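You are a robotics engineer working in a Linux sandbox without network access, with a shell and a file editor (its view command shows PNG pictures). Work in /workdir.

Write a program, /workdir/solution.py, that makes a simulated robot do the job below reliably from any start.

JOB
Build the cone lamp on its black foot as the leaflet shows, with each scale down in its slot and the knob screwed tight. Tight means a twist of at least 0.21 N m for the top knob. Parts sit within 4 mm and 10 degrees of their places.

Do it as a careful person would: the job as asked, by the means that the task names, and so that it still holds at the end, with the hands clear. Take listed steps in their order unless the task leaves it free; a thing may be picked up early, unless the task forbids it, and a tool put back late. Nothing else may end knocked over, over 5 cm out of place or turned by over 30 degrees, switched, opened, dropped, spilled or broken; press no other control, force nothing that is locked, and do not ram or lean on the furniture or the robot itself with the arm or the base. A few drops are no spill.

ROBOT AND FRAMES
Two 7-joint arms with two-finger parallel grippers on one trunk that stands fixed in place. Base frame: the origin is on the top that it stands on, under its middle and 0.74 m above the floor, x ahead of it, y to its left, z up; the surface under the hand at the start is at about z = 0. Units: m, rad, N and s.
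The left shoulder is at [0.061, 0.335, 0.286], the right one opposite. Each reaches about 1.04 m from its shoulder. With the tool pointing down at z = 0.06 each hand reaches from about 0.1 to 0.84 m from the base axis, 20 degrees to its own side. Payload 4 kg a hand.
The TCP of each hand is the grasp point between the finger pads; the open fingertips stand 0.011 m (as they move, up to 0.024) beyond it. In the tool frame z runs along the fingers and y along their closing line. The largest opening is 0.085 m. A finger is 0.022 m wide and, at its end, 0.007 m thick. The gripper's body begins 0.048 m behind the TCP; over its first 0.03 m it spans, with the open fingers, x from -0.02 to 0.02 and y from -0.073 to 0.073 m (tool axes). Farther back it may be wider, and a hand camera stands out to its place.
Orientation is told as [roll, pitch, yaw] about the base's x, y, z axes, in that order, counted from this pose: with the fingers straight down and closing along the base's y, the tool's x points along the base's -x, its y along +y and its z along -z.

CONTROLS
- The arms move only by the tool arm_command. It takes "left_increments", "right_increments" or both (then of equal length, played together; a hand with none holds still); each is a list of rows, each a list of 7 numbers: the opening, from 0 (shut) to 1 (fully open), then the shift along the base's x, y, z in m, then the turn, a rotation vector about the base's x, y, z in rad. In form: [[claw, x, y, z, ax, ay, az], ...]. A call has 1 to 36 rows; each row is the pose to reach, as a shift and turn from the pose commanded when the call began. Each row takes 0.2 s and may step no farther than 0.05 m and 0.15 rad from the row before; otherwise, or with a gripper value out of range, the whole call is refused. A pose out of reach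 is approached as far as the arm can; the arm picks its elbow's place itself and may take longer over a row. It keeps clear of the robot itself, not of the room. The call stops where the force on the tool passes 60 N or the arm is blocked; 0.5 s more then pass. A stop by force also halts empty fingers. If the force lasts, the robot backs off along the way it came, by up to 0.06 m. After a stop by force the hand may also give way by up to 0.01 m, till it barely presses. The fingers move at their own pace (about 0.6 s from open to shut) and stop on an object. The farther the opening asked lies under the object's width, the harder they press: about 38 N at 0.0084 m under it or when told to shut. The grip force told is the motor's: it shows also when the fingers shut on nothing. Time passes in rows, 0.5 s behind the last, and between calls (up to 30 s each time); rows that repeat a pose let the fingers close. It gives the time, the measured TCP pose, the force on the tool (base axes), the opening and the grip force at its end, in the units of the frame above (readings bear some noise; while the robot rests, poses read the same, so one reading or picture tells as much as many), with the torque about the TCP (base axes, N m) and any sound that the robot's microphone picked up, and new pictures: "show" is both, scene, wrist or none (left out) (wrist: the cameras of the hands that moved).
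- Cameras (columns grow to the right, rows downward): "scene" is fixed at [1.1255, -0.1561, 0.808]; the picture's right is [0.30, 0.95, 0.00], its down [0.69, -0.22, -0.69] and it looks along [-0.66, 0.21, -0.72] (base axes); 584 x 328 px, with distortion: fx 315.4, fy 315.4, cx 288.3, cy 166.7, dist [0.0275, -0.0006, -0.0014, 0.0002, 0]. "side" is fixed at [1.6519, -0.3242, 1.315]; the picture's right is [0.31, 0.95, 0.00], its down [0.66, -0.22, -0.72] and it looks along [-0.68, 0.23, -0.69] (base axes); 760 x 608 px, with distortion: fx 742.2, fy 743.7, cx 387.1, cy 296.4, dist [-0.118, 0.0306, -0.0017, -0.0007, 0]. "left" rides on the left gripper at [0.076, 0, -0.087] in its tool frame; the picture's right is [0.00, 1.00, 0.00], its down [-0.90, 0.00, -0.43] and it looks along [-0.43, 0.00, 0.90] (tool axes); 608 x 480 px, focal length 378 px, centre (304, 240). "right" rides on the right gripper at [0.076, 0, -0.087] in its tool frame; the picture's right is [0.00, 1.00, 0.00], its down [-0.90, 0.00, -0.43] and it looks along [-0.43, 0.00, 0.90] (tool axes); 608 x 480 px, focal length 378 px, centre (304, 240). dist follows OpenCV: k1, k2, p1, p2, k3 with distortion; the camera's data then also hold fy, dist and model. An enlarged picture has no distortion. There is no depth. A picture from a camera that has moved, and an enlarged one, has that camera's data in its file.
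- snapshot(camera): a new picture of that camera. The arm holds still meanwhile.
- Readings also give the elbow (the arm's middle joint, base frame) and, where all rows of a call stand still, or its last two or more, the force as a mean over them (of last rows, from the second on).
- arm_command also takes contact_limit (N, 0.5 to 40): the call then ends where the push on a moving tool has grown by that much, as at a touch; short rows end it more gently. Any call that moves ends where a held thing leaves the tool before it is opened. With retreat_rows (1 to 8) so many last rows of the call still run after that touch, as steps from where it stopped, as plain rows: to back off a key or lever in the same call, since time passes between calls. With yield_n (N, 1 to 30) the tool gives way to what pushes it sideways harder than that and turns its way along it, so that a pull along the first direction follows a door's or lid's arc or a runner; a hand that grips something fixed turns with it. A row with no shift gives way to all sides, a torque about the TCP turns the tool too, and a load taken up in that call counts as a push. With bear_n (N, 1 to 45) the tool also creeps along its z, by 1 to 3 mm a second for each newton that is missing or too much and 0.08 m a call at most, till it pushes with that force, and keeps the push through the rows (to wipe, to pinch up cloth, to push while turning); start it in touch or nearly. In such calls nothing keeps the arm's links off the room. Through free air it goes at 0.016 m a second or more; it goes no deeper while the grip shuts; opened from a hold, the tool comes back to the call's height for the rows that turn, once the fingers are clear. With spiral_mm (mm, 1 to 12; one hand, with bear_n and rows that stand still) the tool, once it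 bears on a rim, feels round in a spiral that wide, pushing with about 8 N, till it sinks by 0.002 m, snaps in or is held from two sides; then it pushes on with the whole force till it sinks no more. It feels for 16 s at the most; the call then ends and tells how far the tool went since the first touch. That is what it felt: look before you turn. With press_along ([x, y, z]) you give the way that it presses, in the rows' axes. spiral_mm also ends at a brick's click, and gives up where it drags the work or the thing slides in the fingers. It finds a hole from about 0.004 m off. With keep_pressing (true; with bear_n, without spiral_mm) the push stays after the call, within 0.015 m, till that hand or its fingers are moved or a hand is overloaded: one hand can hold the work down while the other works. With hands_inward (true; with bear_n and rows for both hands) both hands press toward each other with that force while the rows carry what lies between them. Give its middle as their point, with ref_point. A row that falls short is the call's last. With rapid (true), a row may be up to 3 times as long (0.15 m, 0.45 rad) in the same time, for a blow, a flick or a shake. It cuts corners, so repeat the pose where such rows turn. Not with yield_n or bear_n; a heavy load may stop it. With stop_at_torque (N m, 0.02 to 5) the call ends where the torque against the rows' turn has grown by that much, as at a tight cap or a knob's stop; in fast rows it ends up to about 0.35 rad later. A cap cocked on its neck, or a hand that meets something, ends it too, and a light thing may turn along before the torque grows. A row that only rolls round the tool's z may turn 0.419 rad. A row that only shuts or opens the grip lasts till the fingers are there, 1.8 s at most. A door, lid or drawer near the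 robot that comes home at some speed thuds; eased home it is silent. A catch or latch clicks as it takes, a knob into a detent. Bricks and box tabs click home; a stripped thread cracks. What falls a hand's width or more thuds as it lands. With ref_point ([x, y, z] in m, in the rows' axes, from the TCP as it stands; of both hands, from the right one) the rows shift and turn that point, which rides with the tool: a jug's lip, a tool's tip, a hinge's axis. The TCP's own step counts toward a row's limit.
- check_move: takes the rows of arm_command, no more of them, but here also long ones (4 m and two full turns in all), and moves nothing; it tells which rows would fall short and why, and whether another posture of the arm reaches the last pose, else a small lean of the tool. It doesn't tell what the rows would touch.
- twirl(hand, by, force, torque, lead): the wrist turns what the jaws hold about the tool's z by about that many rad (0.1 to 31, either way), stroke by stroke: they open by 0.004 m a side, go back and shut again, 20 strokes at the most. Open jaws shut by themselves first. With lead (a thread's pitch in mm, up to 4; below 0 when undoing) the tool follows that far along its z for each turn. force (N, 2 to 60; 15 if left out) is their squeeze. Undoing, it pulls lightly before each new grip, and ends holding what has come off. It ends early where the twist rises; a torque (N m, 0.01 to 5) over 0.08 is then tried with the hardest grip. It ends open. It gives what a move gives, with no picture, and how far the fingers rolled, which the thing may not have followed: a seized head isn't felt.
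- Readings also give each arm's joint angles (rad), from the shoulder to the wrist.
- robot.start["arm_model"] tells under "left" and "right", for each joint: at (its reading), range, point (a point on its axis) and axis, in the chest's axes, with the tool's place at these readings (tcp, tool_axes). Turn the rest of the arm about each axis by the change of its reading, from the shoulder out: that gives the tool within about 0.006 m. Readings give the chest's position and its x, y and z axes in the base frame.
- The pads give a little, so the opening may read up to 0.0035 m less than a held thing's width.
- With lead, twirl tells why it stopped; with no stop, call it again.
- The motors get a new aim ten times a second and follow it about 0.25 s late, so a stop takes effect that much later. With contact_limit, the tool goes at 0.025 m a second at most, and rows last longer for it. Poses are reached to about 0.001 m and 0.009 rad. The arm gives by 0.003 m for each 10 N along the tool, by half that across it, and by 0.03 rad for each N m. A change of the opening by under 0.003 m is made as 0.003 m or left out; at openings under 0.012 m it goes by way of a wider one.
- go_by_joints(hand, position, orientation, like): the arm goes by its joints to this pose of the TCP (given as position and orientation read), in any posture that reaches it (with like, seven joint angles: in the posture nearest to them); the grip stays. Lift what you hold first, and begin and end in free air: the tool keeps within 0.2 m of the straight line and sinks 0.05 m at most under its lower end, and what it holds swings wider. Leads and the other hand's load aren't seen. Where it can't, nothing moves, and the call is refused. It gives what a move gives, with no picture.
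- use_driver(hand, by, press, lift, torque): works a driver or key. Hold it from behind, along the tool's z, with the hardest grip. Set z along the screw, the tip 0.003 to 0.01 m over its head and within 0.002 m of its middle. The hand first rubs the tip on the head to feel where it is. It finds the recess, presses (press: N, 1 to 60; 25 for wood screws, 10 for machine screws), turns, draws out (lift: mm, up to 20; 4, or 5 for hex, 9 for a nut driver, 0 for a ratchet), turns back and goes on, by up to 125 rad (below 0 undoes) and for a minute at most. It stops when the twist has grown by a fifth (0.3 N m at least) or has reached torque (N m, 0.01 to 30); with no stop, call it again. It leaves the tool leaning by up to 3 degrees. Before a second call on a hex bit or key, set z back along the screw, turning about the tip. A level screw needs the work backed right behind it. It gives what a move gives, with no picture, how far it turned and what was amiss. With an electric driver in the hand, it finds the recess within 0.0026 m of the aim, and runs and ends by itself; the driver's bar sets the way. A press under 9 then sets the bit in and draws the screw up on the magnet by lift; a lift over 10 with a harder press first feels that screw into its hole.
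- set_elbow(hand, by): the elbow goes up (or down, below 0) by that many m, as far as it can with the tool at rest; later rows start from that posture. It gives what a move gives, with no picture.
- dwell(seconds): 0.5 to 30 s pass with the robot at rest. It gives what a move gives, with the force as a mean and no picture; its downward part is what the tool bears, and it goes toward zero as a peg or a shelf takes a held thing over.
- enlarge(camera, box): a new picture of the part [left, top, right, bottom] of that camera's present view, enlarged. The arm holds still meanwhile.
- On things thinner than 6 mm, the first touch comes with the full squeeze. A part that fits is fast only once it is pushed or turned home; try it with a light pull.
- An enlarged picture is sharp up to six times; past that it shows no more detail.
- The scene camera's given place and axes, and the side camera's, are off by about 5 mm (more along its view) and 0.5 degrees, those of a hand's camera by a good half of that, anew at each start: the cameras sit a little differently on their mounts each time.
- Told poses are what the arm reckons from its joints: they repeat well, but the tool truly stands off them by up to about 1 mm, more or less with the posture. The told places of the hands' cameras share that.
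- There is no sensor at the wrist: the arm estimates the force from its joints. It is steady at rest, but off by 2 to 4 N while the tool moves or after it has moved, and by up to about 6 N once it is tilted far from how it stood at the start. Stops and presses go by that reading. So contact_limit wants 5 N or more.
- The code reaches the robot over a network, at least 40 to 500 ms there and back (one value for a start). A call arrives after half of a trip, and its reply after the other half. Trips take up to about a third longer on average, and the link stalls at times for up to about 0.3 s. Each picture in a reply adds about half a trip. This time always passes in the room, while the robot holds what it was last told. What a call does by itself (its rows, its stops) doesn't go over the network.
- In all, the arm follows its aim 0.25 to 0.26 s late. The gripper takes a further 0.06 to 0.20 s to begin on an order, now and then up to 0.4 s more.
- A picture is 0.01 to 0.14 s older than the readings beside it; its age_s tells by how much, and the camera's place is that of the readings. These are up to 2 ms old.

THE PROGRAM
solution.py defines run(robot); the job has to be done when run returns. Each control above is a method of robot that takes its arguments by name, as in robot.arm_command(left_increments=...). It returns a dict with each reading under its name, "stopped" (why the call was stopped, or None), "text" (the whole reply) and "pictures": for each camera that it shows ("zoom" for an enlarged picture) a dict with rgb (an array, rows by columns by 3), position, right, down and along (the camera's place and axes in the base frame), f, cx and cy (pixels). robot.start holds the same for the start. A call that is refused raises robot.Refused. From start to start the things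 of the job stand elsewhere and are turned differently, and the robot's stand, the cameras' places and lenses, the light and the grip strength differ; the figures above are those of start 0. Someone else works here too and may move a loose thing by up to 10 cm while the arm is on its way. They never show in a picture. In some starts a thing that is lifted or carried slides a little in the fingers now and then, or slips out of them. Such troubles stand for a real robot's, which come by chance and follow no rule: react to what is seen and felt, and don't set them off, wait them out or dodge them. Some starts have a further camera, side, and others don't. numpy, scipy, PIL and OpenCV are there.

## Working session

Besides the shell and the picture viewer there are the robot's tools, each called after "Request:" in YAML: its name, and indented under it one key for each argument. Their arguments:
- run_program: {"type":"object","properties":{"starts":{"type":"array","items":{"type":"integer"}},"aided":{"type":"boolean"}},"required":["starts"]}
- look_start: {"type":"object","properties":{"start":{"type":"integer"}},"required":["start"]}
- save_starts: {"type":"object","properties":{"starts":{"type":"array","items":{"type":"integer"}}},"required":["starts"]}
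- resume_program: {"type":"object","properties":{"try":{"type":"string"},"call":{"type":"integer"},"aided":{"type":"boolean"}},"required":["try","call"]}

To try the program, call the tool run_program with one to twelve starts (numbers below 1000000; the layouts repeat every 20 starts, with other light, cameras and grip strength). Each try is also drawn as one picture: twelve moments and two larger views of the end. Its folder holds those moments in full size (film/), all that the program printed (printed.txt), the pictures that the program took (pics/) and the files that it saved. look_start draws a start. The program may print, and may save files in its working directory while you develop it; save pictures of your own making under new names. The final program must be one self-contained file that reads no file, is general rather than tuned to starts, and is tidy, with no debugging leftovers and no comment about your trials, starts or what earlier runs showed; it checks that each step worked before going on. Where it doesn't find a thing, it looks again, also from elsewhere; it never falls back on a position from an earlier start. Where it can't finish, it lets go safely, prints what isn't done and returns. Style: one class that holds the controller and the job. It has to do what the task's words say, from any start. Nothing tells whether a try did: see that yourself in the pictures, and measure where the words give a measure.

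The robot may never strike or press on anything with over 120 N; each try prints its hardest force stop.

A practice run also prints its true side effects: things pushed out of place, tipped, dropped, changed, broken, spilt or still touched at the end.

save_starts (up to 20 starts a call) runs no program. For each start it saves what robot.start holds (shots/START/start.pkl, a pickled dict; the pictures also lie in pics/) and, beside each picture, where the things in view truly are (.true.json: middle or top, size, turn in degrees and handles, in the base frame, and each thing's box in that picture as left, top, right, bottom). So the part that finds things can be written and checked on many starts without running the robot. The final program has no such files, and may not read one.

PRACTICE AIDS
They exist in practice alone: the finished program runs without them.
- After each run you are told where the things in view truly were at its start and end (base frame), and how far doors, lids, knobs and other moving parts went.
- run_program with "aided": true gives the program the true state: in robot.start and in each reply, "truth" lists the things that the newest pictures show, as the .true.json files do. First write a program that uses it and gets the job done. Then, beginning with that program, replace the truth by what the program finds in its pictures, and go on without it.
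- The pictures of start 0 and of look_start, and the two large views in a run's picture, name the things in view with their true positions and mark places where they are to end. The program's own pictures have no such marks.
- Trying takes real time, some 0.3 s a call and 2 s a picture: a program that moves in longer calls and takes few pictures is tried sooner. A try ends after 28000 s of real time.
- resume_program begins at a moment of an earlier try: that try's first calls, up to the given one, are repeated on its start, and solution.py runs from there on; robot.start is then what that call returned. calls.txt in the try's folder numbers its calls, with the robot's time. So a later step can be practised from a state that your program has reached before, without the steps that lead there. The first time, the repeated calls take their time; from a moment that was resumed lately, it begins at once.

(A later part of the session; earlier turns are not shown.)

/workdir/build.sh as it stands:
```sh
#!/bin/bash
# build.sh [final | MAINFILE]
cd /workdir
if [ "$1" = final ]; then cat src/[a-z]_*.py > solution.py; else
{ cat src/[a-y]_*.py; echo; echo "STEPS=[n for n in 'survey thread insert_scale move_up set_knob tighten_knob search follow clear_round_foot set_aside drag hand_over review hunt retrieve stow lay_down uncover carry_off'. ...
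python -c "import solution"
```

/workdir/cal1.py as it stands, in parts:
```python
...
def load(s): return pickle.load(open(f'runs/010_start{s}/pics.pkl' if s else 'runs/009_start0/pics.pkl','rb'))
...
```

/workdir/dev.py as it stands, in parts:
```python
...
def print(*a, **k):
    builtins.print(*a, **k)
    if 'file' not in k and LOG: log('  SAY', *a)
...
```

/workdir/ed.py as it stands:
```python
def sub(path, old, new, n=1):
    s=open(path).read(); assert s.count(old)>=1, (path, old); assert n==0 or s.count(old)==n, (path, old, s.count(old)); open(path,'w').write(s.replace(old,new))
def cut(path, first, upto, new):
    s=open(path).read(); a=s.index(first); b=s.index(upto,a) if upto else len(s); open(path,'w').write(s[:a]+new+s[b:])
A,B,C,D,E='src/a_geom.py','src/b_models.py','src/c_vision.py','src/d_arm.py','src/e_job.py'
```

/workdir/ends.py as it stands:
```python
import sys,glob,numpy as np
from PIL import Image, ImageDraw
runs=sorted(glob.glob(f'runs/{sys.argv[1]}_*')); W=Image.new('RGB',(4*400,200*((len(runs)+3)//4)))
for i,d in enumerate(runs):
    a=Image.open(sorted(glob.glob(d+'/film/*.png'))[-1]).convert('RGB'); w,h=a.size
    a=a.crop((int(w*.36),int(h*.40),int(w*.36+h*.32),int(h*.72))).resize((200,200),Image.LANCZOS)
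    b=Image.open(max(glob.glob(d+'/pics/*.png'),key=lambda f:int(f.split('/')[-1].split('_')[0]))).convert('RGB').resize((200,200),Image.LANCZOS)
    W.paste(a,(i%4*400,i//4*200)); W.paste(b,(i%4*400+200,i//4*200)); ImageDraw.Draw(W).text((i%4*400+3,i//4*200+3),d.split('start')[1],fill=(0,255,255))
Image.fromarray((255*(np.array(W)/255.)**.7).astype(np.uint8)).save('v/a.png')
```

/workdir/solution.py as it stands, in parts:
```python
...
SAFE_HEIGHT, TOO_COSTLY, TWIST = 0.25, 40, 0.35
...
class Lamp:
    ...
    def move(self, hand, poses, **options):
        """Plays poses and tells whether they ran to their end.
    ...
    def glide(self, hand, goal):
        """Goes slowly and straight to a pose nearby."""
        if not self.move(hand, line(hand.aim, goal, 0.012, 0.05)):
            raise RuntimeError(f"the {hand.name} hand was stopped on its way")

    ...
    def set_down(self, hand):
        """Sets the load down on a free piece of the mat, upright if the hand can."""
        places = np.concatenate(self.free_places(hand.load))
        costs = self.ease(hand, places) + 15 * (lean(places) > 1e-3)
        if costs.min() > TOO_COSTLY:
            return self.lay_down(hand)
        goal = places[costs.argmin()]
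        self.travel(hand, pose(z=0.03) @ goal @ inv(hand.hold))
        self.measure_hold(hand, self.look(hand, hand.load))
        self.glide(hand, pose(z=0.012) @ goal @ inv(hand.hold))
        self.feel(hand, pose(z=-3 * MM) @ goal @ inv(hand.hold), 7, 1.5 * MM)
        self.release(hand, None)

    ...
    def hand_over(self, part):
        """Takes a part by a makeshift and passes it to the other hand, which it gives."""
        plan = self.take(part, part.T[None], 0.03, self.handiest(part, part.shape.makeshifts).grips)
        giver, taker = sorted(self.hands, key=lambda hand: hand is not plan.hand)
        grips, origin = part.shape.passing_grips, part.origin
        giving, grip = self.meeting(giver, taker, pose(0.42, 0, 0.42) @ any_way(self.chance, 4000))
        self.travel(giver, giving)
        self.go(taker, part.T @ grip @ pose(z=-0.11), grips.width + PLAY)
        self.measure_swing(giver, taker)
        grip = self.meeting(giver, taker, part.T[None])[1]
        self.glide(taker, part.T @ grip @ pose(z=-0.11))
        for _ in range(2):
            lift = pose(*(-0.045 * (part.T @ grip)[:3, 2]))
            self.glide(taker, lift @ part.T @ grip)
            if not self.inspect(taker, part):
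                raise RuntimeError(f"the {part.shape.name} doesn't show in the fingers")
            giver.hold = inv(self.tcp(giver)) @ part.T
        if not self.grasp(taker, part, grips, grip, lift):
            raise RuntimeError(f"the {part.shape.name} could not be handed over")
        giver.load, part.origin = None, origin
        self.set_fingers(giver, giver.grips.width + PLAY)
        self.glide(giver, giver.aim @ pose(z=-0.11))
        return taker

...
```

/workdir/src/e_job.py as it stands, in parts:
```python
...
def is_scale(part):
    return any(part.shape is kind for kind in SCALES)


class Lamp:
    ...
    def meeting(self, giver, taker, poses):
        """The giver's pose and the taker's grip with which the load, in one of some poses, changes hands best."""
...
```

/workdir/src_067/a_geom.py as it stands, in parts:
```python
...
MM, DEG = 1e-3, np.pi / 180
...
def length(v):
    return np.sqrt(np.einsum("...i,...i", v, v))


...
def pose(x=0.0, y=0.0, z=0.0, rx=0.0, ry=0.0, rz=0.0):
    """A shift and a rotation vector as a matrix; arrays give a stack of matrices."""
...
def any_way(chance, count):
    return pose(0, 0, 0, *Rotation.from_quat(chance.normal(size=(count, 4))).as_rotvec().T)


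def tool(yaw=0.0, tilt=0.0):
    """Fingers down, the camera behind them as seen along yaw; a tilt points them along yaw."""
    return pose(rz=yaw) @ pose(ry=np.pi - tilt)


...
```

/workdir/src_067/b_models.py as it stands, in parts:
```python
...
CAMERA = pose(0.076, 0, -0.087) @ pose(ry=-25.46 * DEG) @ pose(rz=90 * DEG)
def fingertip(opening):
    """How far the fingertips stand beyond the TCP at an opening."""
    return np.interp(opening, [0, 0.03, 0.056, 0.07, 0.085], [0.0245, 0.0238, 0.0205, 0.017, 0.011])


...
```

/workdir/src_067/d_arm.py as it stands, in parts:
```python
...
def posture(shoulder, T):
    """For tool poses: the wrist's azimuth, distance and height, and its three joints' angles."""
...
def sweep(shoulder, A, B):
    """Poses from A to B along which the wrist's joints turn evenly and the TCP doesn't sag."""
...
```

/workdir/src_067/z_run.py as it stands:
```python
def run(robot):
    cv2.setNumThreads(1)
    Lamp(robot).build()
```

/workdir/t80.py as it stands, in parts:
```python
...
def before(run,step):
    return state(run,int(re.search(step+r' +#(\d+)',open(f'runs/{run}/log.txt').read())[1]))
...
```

```bash
cd /workdir; cmp solution.py final_067.py && echo same; python ends.py 067; ls runs/067_start320/film; awk '$4!="arm_command"{printf "%s:%s:%s ", $1,$2,substr($4,1,4)}' runs/067_start320/calls.txt | tr ' ' '\n' | awk -F: '$1>660' | tr '\n' ' '; cat pics.py
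```

```text
same
00_0s.png
01_50s.png
02_101s.png
03_205s.png
04_318s.png
05_490s.png
06_716s.png
07_886s.png
08_1090s.png
09_1412s.png
10_1740s.png
11_2075s.png
661:1199.7:enla 672:1215.6:enla 674:1221.7:go_b 678:1228.0:enla 679:1228.5:enla 683:1238.2:enla 694:1256.0:snap 699:1264.7:snap 705:1277.9:snap 709:1283.5:snap 714:1291.2:snap 718:1315.7:enla 724:1328.9:enla 728:1334.3:enla 733:1342.4:enla 737:1351.2:enla 751:1381.5:enla 752:1382.0:enla 764:1412.6:enla 774:1433.2:enla 778:1438.5:snap 783:1447.2:enla 789:1460.3:enla 793:1465.9:enla 798:1473.6:enla 802:1480.5:enla 806:1486.0:snap 811:1494.6:enla 817:1507.7:enla 821:1513.2:enla 826:1521.0:enla 830:1528.2:enla 840:1545.2:snap 845:1553.9:enla 851:1567.0:enla 855:1572.4:enla 860:1580.1:enla 864:1588.9:enla 878:1617.1:enla 879:1617.6:enla 884:1633.3:enla 886:1634.8:enla 902:1670.0:go_b 911:1688.7:enla 922:1712.8:enla 932:1728.8:snap 937:1738.4:enla 944:1754.6:enla 952:1768.6:enla 959:1783.7:enla 964:1798.2:enla 973:1815.3:enla 974:1815.9:enla 989:1845.0:enla 991:1914.6:twir 994:1929.3:go_b 998:1935.6:enla 1000:2005.4:twir 1003:2020.0:go_b 1007:2027.1:enla 1009:2060.3:twir 1014:2067.7:enla import sys,glob,numpy as np,cv2
from PIL import Image
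d=glob.glob(f'/workdir/runs/{sys.argv[1]}*')[0]; c=int(sys.argv[2]); ns=sys.argv[3:]
w,h=1500//c,1200//c
W=Image.new('RGB',(w*c,h*((len(ns)+c-1)//c)))
for i,n in enumerate(ns):
    f=sorted(glob.glob(f'{d}/pics/{int(n):03d}_*.png'))[0]
    a=(255*(np.array(Image.open(f).convert('RGB'))/255.)**0.7).astype(np.uint8); im=Image.fromarray(a); im.thumbnail((w,h)); a=np.array(im)
    cv2.putText(a,n,(3,14),0,.5,(0,255,255),1,cv2.LINE_AA); W.paste(Image.fromarray(a),(i%c*w,i//c*h))
W.save('/workdir/v/a.png')
```

View /workdir/v/a.png

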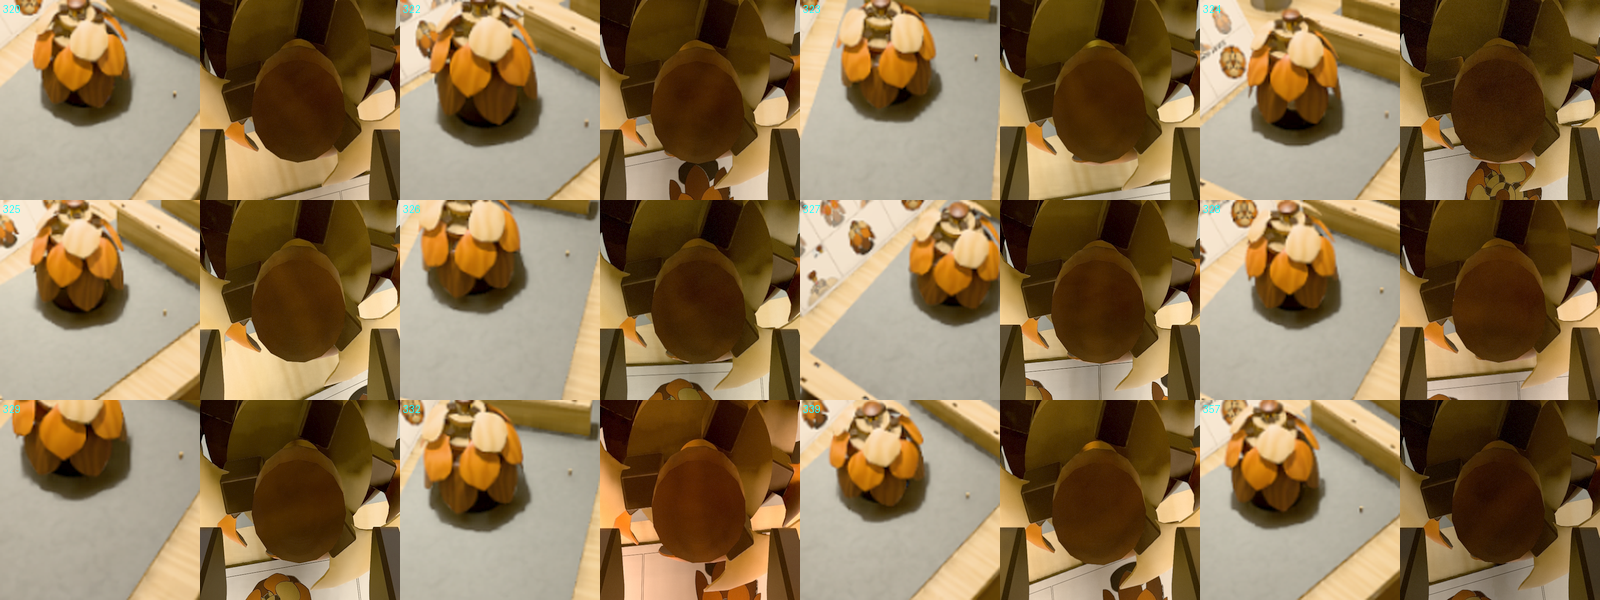

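View /workdir/runs/067_start320/film.png

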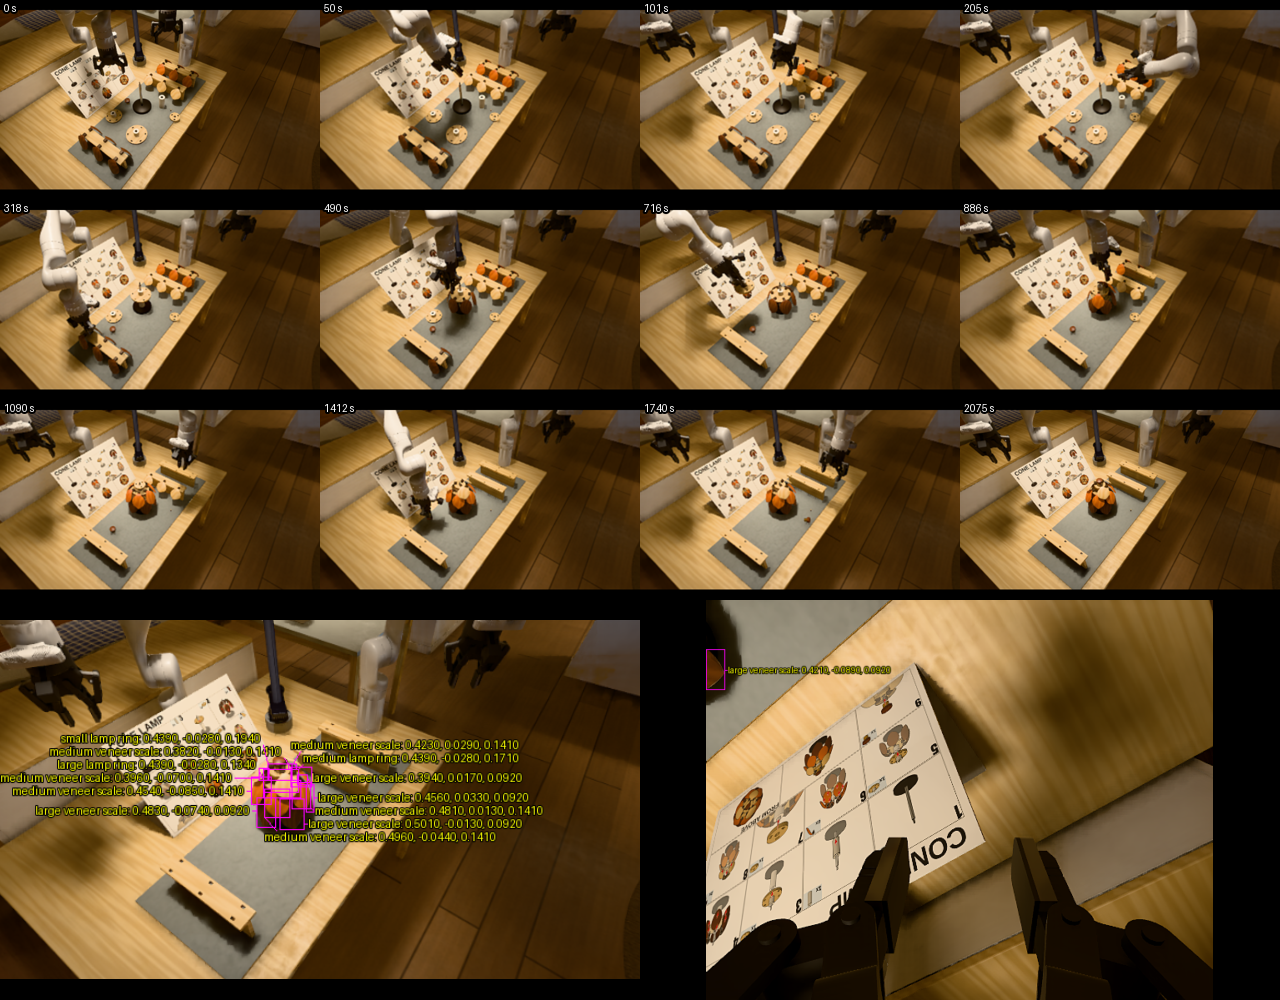

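```bash
cd /workdir; python pics.py 067_start320 6 683 718 737 751 752 764 774 783 802 811 830 845 864 878 879 884 886 911 922 937 964 973 974 989; python - <<'E'
import json,glob,numpy as np
for n in (683,733,737,751,752,764,774,778,798,802,806,826,830,840,860,864,878,879,884,886,911,922,932,959,964,973):
    f=glob.glob(f'runs/067_start320/pics/{n}_*.json')[0]; p=json.load(open(f))
    print(n,np.round(p['position'],3),np.round(p['along'],2),np.round(p['right'],2))
E
sed -n '752,764p;830,840p;886,902p' runs/067_start320/calls.txt | awk '{printf "%s:%s ",$1,$2}'
```

```text
752:1382.0 753:1387.1 754:1388.1 755:1389.3 756:1393.5 757:1397.8 758:1401.8 759:1402.8 760:1404.0 761:1406.7 762:1409.0 763:1412.2 764:1412.6 830:1528.2 831:1529.7 832:1533.0 833:1534.4 834:1536.0 835:1536.8 836:1538.2 837:1540.5 838:1543.1 839:1544.9 840:1545.2 886:1634.8 887:1636.2 888:1639.4 889:1640.8 890:1642.4 891:1645.2 892:1646.3 893:1647.8 894:1651.5 895:1652.6 896:1654.1 897:1655.1 898:1656.2 899:1657.7 900:1658.8 901:1659.8 902:1670.0 Traceback (most recent call last):
  File "/workdir/pics.py", line 7, in <module>
    f=sorted(glob.glob(f'{d}/pics/{int(n):03d}_*.png'))[0]
      ~~~~~~~~~~~~~~~~~~~~~~~~~~~~~~~~~~~~~~~~~~~~~~~~~^^^
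IndexError: list index out of range
Traceback (most recent call last):
  File "<stdin>", line 3, in <module>
IndexError: list index out of range
```

View /workdir/v/a.png

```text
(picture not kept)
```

```bash
cd /workdir; cat > t92.py <<'E'
from vo import *
import json,subprocess
d='runs/067_start320'
calls=[int(l.split()[0]) for l in open(d+'/calls.txt') if l.split()[-1] in('enlarge','snapshot')]
fs=sorted((f for f in glob.glob(d+'/pics/*.json') if int(f.split('/')[-1].split('_')[0])),key=lambda f:int(f.split('/')[-1].split('_')[0]))
print(len(calls),len(fs)); m=dict(zip(calls[::-1],fs[::-1]))
for n in (683,733,737,751,752,764,774,778,798,802,806,826,830,840,860,864,878,879,884,886,911,922,932,959,964,973):
    p=json.load(open(m[n])); T=pose(*p['position']);T[:3,:3]=Rotation.from_matrix(np.c_[p['right'],p['down'],p['along']]).as_matrix(); T=T@inv(CAMERA)
    print(n,m[n].split('/')[-1],T[:3,3].round(3),'z',T[:3,2],'L',posture(np.array([.0605,.3354,.2857]),T))
subprocess.run(['python','pics.py','067_start320','6']+[m[n].split('/')[-1].split('_')[0] for n in (683,718,737,751,752,764,774,783,802,811,830,845,864,878,879,884,886,911,922,937,964,973,974,989)])
E
python t92.py
```

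```text
143 143
683 742_zoom.json [ 0.58 -0.2   0.1 ] z [ 0.    0.01 -1.  ] L [-0.8   0.75  0.12  0.    1.73 -1.2 ]
733 794_zoom.json [ 0.61 -0.07  0.21] z [-0.1  -0.14 -0.98] L [-0.55  0.68  0.23 -0.17  1.65 -1.55]
737 798_zoom.json [ 0.56 -0.15  0.1 ] z [ 0.01 -0.01 -1.  ] L [-0.77  0.69  0.12 -0.01  1.35 -1.34]
751 812_zoom.json [ 0.42 -0.01  0.42] z [-0.09  0.99 -0.05] L [-1.03  0.76  0.15  1.85  2.68  0.21]
752 813_zoom.json [0.41 0.15 0.41] z [ 0.09 -0.99  0.05] L [ 0.38  0.34  0.11 -1.35  1.76 -2.36]
764 826_zoom.json [ 0.51 -0.21  0.08] z [ 0.03 -0.01 -1.  ] L [-0.89  0.7   0.11  0.02  1.38 -2.25]
774 836_zoom.json [ 0.51 -0.21  0.1 ] z [ 0. -0. -1.] L [-0.88  0.71  0.12 -0.    1.5  -1.07]
778 840_right.json [ 0.48 -0.22  0.31] z [ 0.41  0.11 -0.91] L [-1.11  0.66  0.3   0.43  1.72 -1.29]
798 860_zoom.json [ 0.59 -0.09  0.28] z [-0.1  -0.14 -0.98] L [-0.6   0.68  0.3  -0.19  1.97 -1.66]
802 864_zoom.json [ 0.51 -0.21  0.1 ] z [ 0.01 -0.   -1.  ] L [-0.89  0.71  0.12  0.01  1.46 -1.1 ]
806 868_right.json [ 0.48 -0.22  0.31] z [ 0.41  0.11 -0.91] L [-1.11  0.66  0.3   0.43  1.71 -1.29]
826 889_zoom.json [ 0.59 -0.09  0.28] z [-0.1  -0.14 -0.99] L [-0.6   0.68  0.3  -0.19  1.97 -1.66]
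830 893_zoom.json [ 0.51 -0.21  0.1 ] z [ 0. -0. -1.] L [-0.89  0.71  0.12  0.    1.49 -1.01]
840 903_right.json [ 0.48 -0.22  0.31] z [ 0.41  0.11 -0.91] L [-1.11  0.66  0.3   0.43  1.73 -1.29]
860 924_zoom.json [ 0.59 -0.09  0.28] z [-0.09 -0.14 -0.99] L [-0.6   0.68  0.3  -0.19  1.97 -1.66]
864 928_zoom.json [ 0.51 -0.21  0.1 ] z [-0. -0. -1.] L [-0.88  0.71  0.12 -0.    1.49 -1.33]
878 942_zoom.json [ 0.42 -0.01  0.42] z [-0.08  0.99 -0.07] L [-1.04  0.76  0.15  1.83  2.68  2.17]
879 943_zoom.json [0.41 0.15 0.41] z [ 0.08 -0.99  0.06] L [ 0.37  0.35  0.1  -1.35  1.77  2.35]
884 948_zoom.json [0.41 0.09 0.41] z [ 0.09 -0.99  0.07] L [ 0.19  0.33  0.11 -1.52  1.68 -1.59]
886 950_zoom.json [0.41 0.09 0.41] z [ 0.09 -0.99  0.07] L [ 0.19  0.33  0.11 -1.52  1.68 -1.59]
911 979_zoom.json [0.55 0.09 0.08] z [ 0. -0. -1.] L [-0.47  0.55  0.11 -0.    0.92 -2.43]
922 990_zoom.json [0.55 0.09 0.1 ] z [ 0. -0. -1.] L [-0.47  0.55  0.12 -0.    0.96  0.06]
932 1000_left.json [0.52 0.1  0.31] z [ 0.37 -0.19 -0.91] L [-0.47  0.39  0.31 -0.01  0.8   0.  ]
959 1028_zoom.json [0.64 0.22 0.27] z [-0.09 -0.14 -0.99] L [-0.11  0.61  0.29 -0.15  1.63 -1.1 ]
964 1033_zoom.json [0.57 0.12 0.08] z [-0.37 -0.82 -0.45] L [ 0.06  0.63 -0.07 -0.91  1.57  2.43]
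973 1042_zoom.json [0.45 0.08 0.28] z [-0.09  0.11 -0.99] L [-0.6   0.5   0.3   0.04  1.47  0.24]
```

View /workdir/v/a.png

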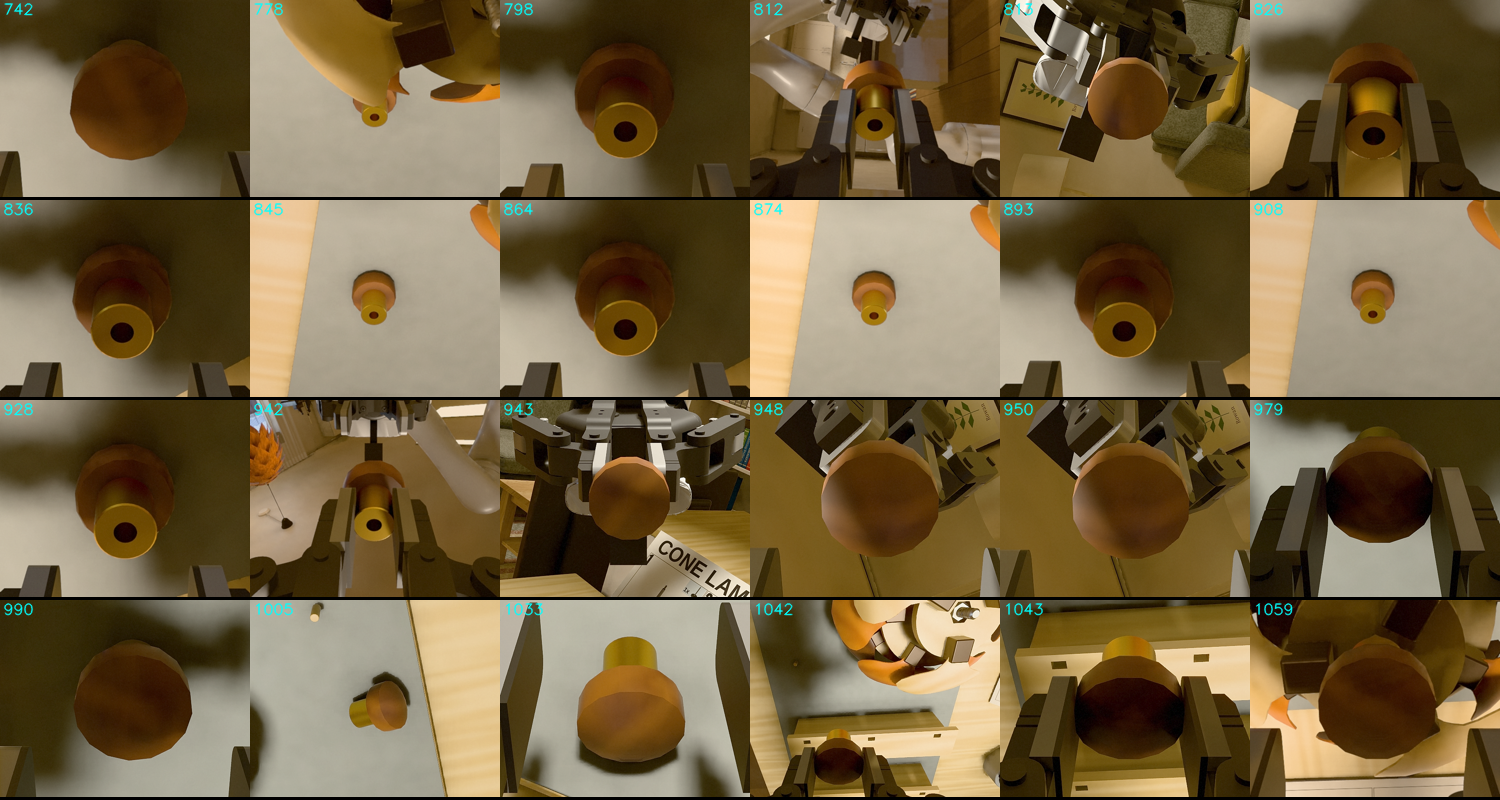

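```bash
cd /workdir; cat src/d_arm.py; grep -n "passing_grips" src/*.py | cut -c1-200; cat > t93.py <<'E'
from t80 import *
import sys
def trial(kind,seed):
    d=before('052_start173','set_knob'); rng=np.random.default_rng(seed)
    part={'knob':d.knob,'large':d.scales[0][0],'medium':d.scales[1][0],'small':d.scales[2][0],'ring':d.rings[1],'lring':d.rings[0]}[kind]
    giver,taker=d.hands[::(-1,1)[seed%2]]; mk=part.shape.makeshifts; g=mk[rng.integers(len(mk))]
    good=np.flatnonzero(np.broadcast_to(g.costs,len(g.tools))<=np.min(g.costs)+.5)
    giver.load,giver.grips,giver.hold=part,g,inv(g.tools[rng.choice(good)])
    giver.aim=pose(.5,giver.side*.15,.1)@tool(giver.side*rng.uniform(.5,5)); taker.aim=pose(.42,taker.side*.42,.4)@tool(taker.side*170*DEG)
    try: giving,grip=d.meeting(giver,taker,pose(.42,0,.42)@any_way(rng,4000))
    except RuntimeError: return 'none'
    giver.aim=giving; part.T=giving@giver.hold; taker.aim=a=part.T@grip@pose(z=-.11)
    pads=pose(z=fingertip(g.width)-.006); part.T=giving@pads@pose(*rng.normal(0,(.001,.0003,.001,.02,.3 if is_scale(part) else .03,.1)))@inv(pads)@giver.hold; giver.hold=inv(giving)@part.T
    try: b=part.T@d.meeting(giver,taker,part.T[None])[1]@pose(z=-.11)
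    except RuntimeError: return 'none2'
    ra,rb=posture(taker.shoulder,a)[5],posture(taker.shoulder,b)[5]
    S=sweep(taker.shoulder,a,b); u=np.linspace(a[:3,3],b[:3,3],50); dev=length(S[:,None,:3,3]-u).min(1).max()
    return f'{ra:+.1f}>{rb:+.1f}'+('!' if abs(ra-rb)>np.pi else '')+f'({dev*1000:.0f})'
import multiprocessing as mp
with mp.Pool(2) as p:
    for kind in sys.argv[1:]: print(kind,*p.starmap(trial,[(kind,s) for s in range(12)]),flush=True)
E
timeout 500 python t93.py knob ring medium large
```

```text
# ---------------------------------------------------------------- the arm, with its elbow up

UPPER_ARM, FOREARM, WRIST = 0.421, 0.3143, 0.3095
ARM_BALLS = np.tile([0, 0, 0, 0.05, 0.04], (5, 1))
ELBOW_UP = [0, 0.2, 0, 1.4, 0, 1.6, 0.4]


def forearm_axes(wrist):
    """The forearm's frame for a wrist given from the shoulder as (azimuth, distance, height)."""
    azimuth, out, up = np.moveaxis(wrist, -1, 0)
    span = np.hypot(out, up)
    bend = np.arccos(np.clip((span ** 2 + FOREARM ** 2 - UPPER_ARM ** 2) / (2 * span * FOREARM), -1, 1))
    return pose(rz=azimuth) @ pose(ry=np.pi / 2 - np.arctan2(up, out) + bend) @ pose(rz=np.pi)


def posture(shoulder, T):
    """For tool poses: the wrist's azimuth, distance and height, and its three joints' angles."""
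    x, y, z = np.moveaxis(T[..., :3, 3] - WRIST * T[..., :3, 2] - shoulder, -1, 0)
    wrist = np.stack([np.arctan2(y, x), np.hypot(x, y), z], -1)
    R = np.swapaxes(forearm_axes(wrist), -1, -2)[..., :3, :3] @ T[..., :3, :3]
    joints = [np.arctan2(-R[..., 1, 2], -R[..., 0, 2]), lean(R), np.arctan2(-R[..., 2, 1], R[..., 2, 0])]
    return np.concatenate([wrist, np.stack(joints, -1)], -1)


def tool_pose(shoulder, six):
    azimuth, out, up, swing, bend, roll = np.moveaxis(six, -1, 0)
    return (pose(*shoulder) @ pose(out * np.cos(azimuth), out * np.sin(azimuth), up) @ forearm_axes(six[..., :3])
            @ pose(rz=swing) @ pose(ry=-bend) @ pose(rz=roll) @ pose(z=WRIST))


def arm_points(shoulder, T):
    """For tool poses: five points along the upper arm and the forearm."""
    wrist = T[..., :3, 3] - WRIST * T[..., :3, 2]
    elbow = wrist - FOREARM * forearm_axes(posture(shoulder, T)[..., :3])[..., :3, 2]
    stops = (shoulder, 0.6), (shoulder, 0.4), (shoulder, 0.2), (wrist, 0), (wrist, 0.4)
    return np.stack([elbow + part * (end - elbow) for end, part in stops], -2)


def strain(shoulder, T):
    """A cost that grows as poses near the arm's limits, and is infinite beyond them."""
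    azimuth, out, up, swing, bend, roll = np.moveaxis(posture(shoulder, T), -1, 0)
    span, across = np.hypot(out, up), -np.sign(shoulder[1]) * azimuth
    far_across = np.interp(out, (0.3, 0.4, 0.5, 0.6), (1.25, 1.38, 1.38, 1.25))  # between the trunk and the other arm
    spare = np.array([(0.722 - span) / 0.03, (span - 0.255) / 0.03, (out - 0.13) / 0.05, (1.97 - bend) / 0.3,
                      (bend - 0.2) / 0.3, (2.0 - np.abs(swing)) / 1.0, (3.13 - np.abs(roll)) / 0.7,
                      (far_across - across) / (far_across - 0.85), (across + 0.8) / 0.3])
    return np.where((spare < 0).any(0), np.inf, (np.maximum(1 - spare, 0) ** 2).sum(0))


def between(A, B, part):
    """The pose, or the poses, that part of the straight way from A to B."""
    shift, spin = (np.multiply.outer(v, part) for v in (B[:3, 3] - A[:3, 3], twist(inv(A) @ B)[3:]))
    return pose(*shift) @ A @ pose(0, 0, 0, *spin)


def line(A, B, step=0.04, turn=0.12):
    """Poses along the straight way from A to B, without A."""
    change = twist(inv(A) @ B)
    count = int(max(norm(change[:3]) / step, norm(change[3:]) / turn)) + 1
    return between(A, B, np.arange(1, count + 1) / count)


def sweep(shoulder, A, B):
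    """Poses from A to B along which the wrist's joints turn evenly and the TCP doesn't sag."""
    parts = np.linspace(0, 1, 200)[:, None]
    six = (1 - parts) * posture(shoulder, A) + parts * posture(shoulder, B)
    for _ in range(3):
        six[:, 2] += np.maximum(np.linspace(A[2, 3], B[2, 3], len(six)) - tool_pose(shoulder, six)[:, 2, 3], 0)
    poses = tool_pose(shoulder, six)
    steps = twist(inv(poses[:-1]) @ poses[1:])
    rows = np.cumsum(np.maximum(length(steps[:, :3]) / 0.04, length(steps[:, 3:]) / 0.12))
    return poses[np.searchsorted(rows, np.linspace(0, rows[-1], int(rows[-1]) + 2)[1:] - 1e-9) + 1]
src/b_models.py:173:    return join(HEAD, plain(tab), skin(grid), name=name, redness=redness, rests=[], grips=grips, passing_grips=grips,
src/b_models.py:211:            passing_grips=TURNING_GRIPS,
src/e_job.py:844:        grips, tree = giver.load.shape.passing_grips, self.obstacles(giver.load)
src/e_job.py:859:        grips, origin = part.shape.passing_grips, part.origin
knob +2.3>+2.4(0) -2.4>-2.4(0) +2.1>-2.2!(0) +0.0>+0.5(0) +2.2>+1.1(0) -1.9>-2.3(0) +2.1>+1.7(0) -1.5>+2.0!(0) +2.1>+2.1(0) -1.1>-1.6(0) +2.0>-2.2!(0) -1.6>-1.8(0)multiprocessing.pool.RemoteTraceback: 
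"""
Traceback (most recent call last):
  File "/workdir/t93.py", line 6, in trial
    giver,taker=d.hands[::(-1,1)[seed%2]]; mk=part.shape.makeshifts; g=mk[rng.integers(len(mk))]
                                                                          ~~~~~~~~~~~~^^^^^^^^^
  File "numpy/random/_generator.pyx", line 677, in numpy.random._generator.Generator.integers
  File "numpy/random/_bounded_integers.pyx", line 1334, in numpy.random._bounded_integers._rand_int64
ValueError: high <= 0
"""

The above exception was the direct cause of the following exception:

Traceback (most recent call last):
  File "/workdir/t93.py", line 21, in <module>
    for kind in sys.argv[1:]: print(kind,*p.starmap(trial,[(kind,s) for s in range(12)]),flush=True)
                                          ~~~~~~~~~^^^^^^^^^^^^^^^^^^^^^^^^^^^^^^^^^^^^^
ValueError: high <= 0
```

```bash
cd /workdir; cat > e76.py <<'E'
from ed import *
sub(E,'''        if costs.min() > TOO_COSTLY:
            raise RuntimeError(f"the hands can't pass''','''        costs += 0.3 * np.abs(posture(taker.shoulder, taking) - posture(taker.shoulder, taker.aim))[..., 5]
        if costs.min() > TOO_COSTLY:
            raise RuntimeError(f"the hands can't pass''')
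sub(E,'''        self.glide(taker, part.T @ grip @ pose(z=-0.11))
''','''        if not self.move(taker, sweep(taker.shoulder, taker.aim, part.T @ grip @ pose(z=-0.11))):
            raise RuntimeError(f"the {taker.name} hand was stopped on its way")
''')
E
python e76.py; timeout 550 python t93.py knob medium large small; ./build.sh final; awk 'length>120' solution.py | wc -l; diff final_067.py solution.py; python -c "import solution"; cp solution.py final_068.py; rm -rf src_068; cp -r src src_068
```

```text
knob +0.4>+0.4(0) -0.4>-0.4(0) +0.4>+0.5(0) -0.4>-0.3(0) +0.2>+0.3(0) -0.4>-0.4(0) +0.5>+0.5(0) -0.3>-0.3(0) +0.5>+0.5(0) -0.3>-0.4(0) +0.5>+0.6(0) -0.4>-0.3(0)
medium +0.2>+0.2(0) +1.4>+1.1(3) -0.1>-1.0(6) +2.4>+2.3(1) -2.3>-2.7(1) none2 -1.5>-0.8(13) +2.4>+1.8(14) -2.5>-2.6(1) -1.1>-1.0(0) -2.5>-2.7(1) +1.1>+1.1(0)
large +0.2>+0.3(0) +1.8>+1.5(2) -0.2>+0.6(14) +2.4>+2.6(1) -2.3>-2.7(1) +2.6>+3.1(11) none2 +2.4>+3.0(7) -2.5>-2.6(1) -1.8>-1.8(0) -2.5>-2.7(1) +1.2>+1.2(0)
small +0.2>+0.2(0) +1.4>+1.7(2) -0.2>+0.6(5) +2.4>+2.4(1) -2.3>-2.1(3) +2.7>+3.0(12) -1.4>-0.7(16) +2.4>+1.9(12) -2.5>-2.5(0) -1.3>-1.2(0) -2.5>-2.6(2) +1.1>+1.1(0)
0
1646a1647
>         costs += 0.3 * np.abs(posture(taker.shoulder, taking) - posture(taker.shoulder, taker.aim))[..., 5]
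1662c1663,1664
<         self.glide(taker, part.T @ grip @ pose(z=-0.11))
---
>         if not self.move(taker, sweep(taker.shoulder, taker.aim, part.T @ grip @ pose(z=-0.11))):
>             raise RuntimeError(f"the {taker.name} hand was stopped on its way")
```

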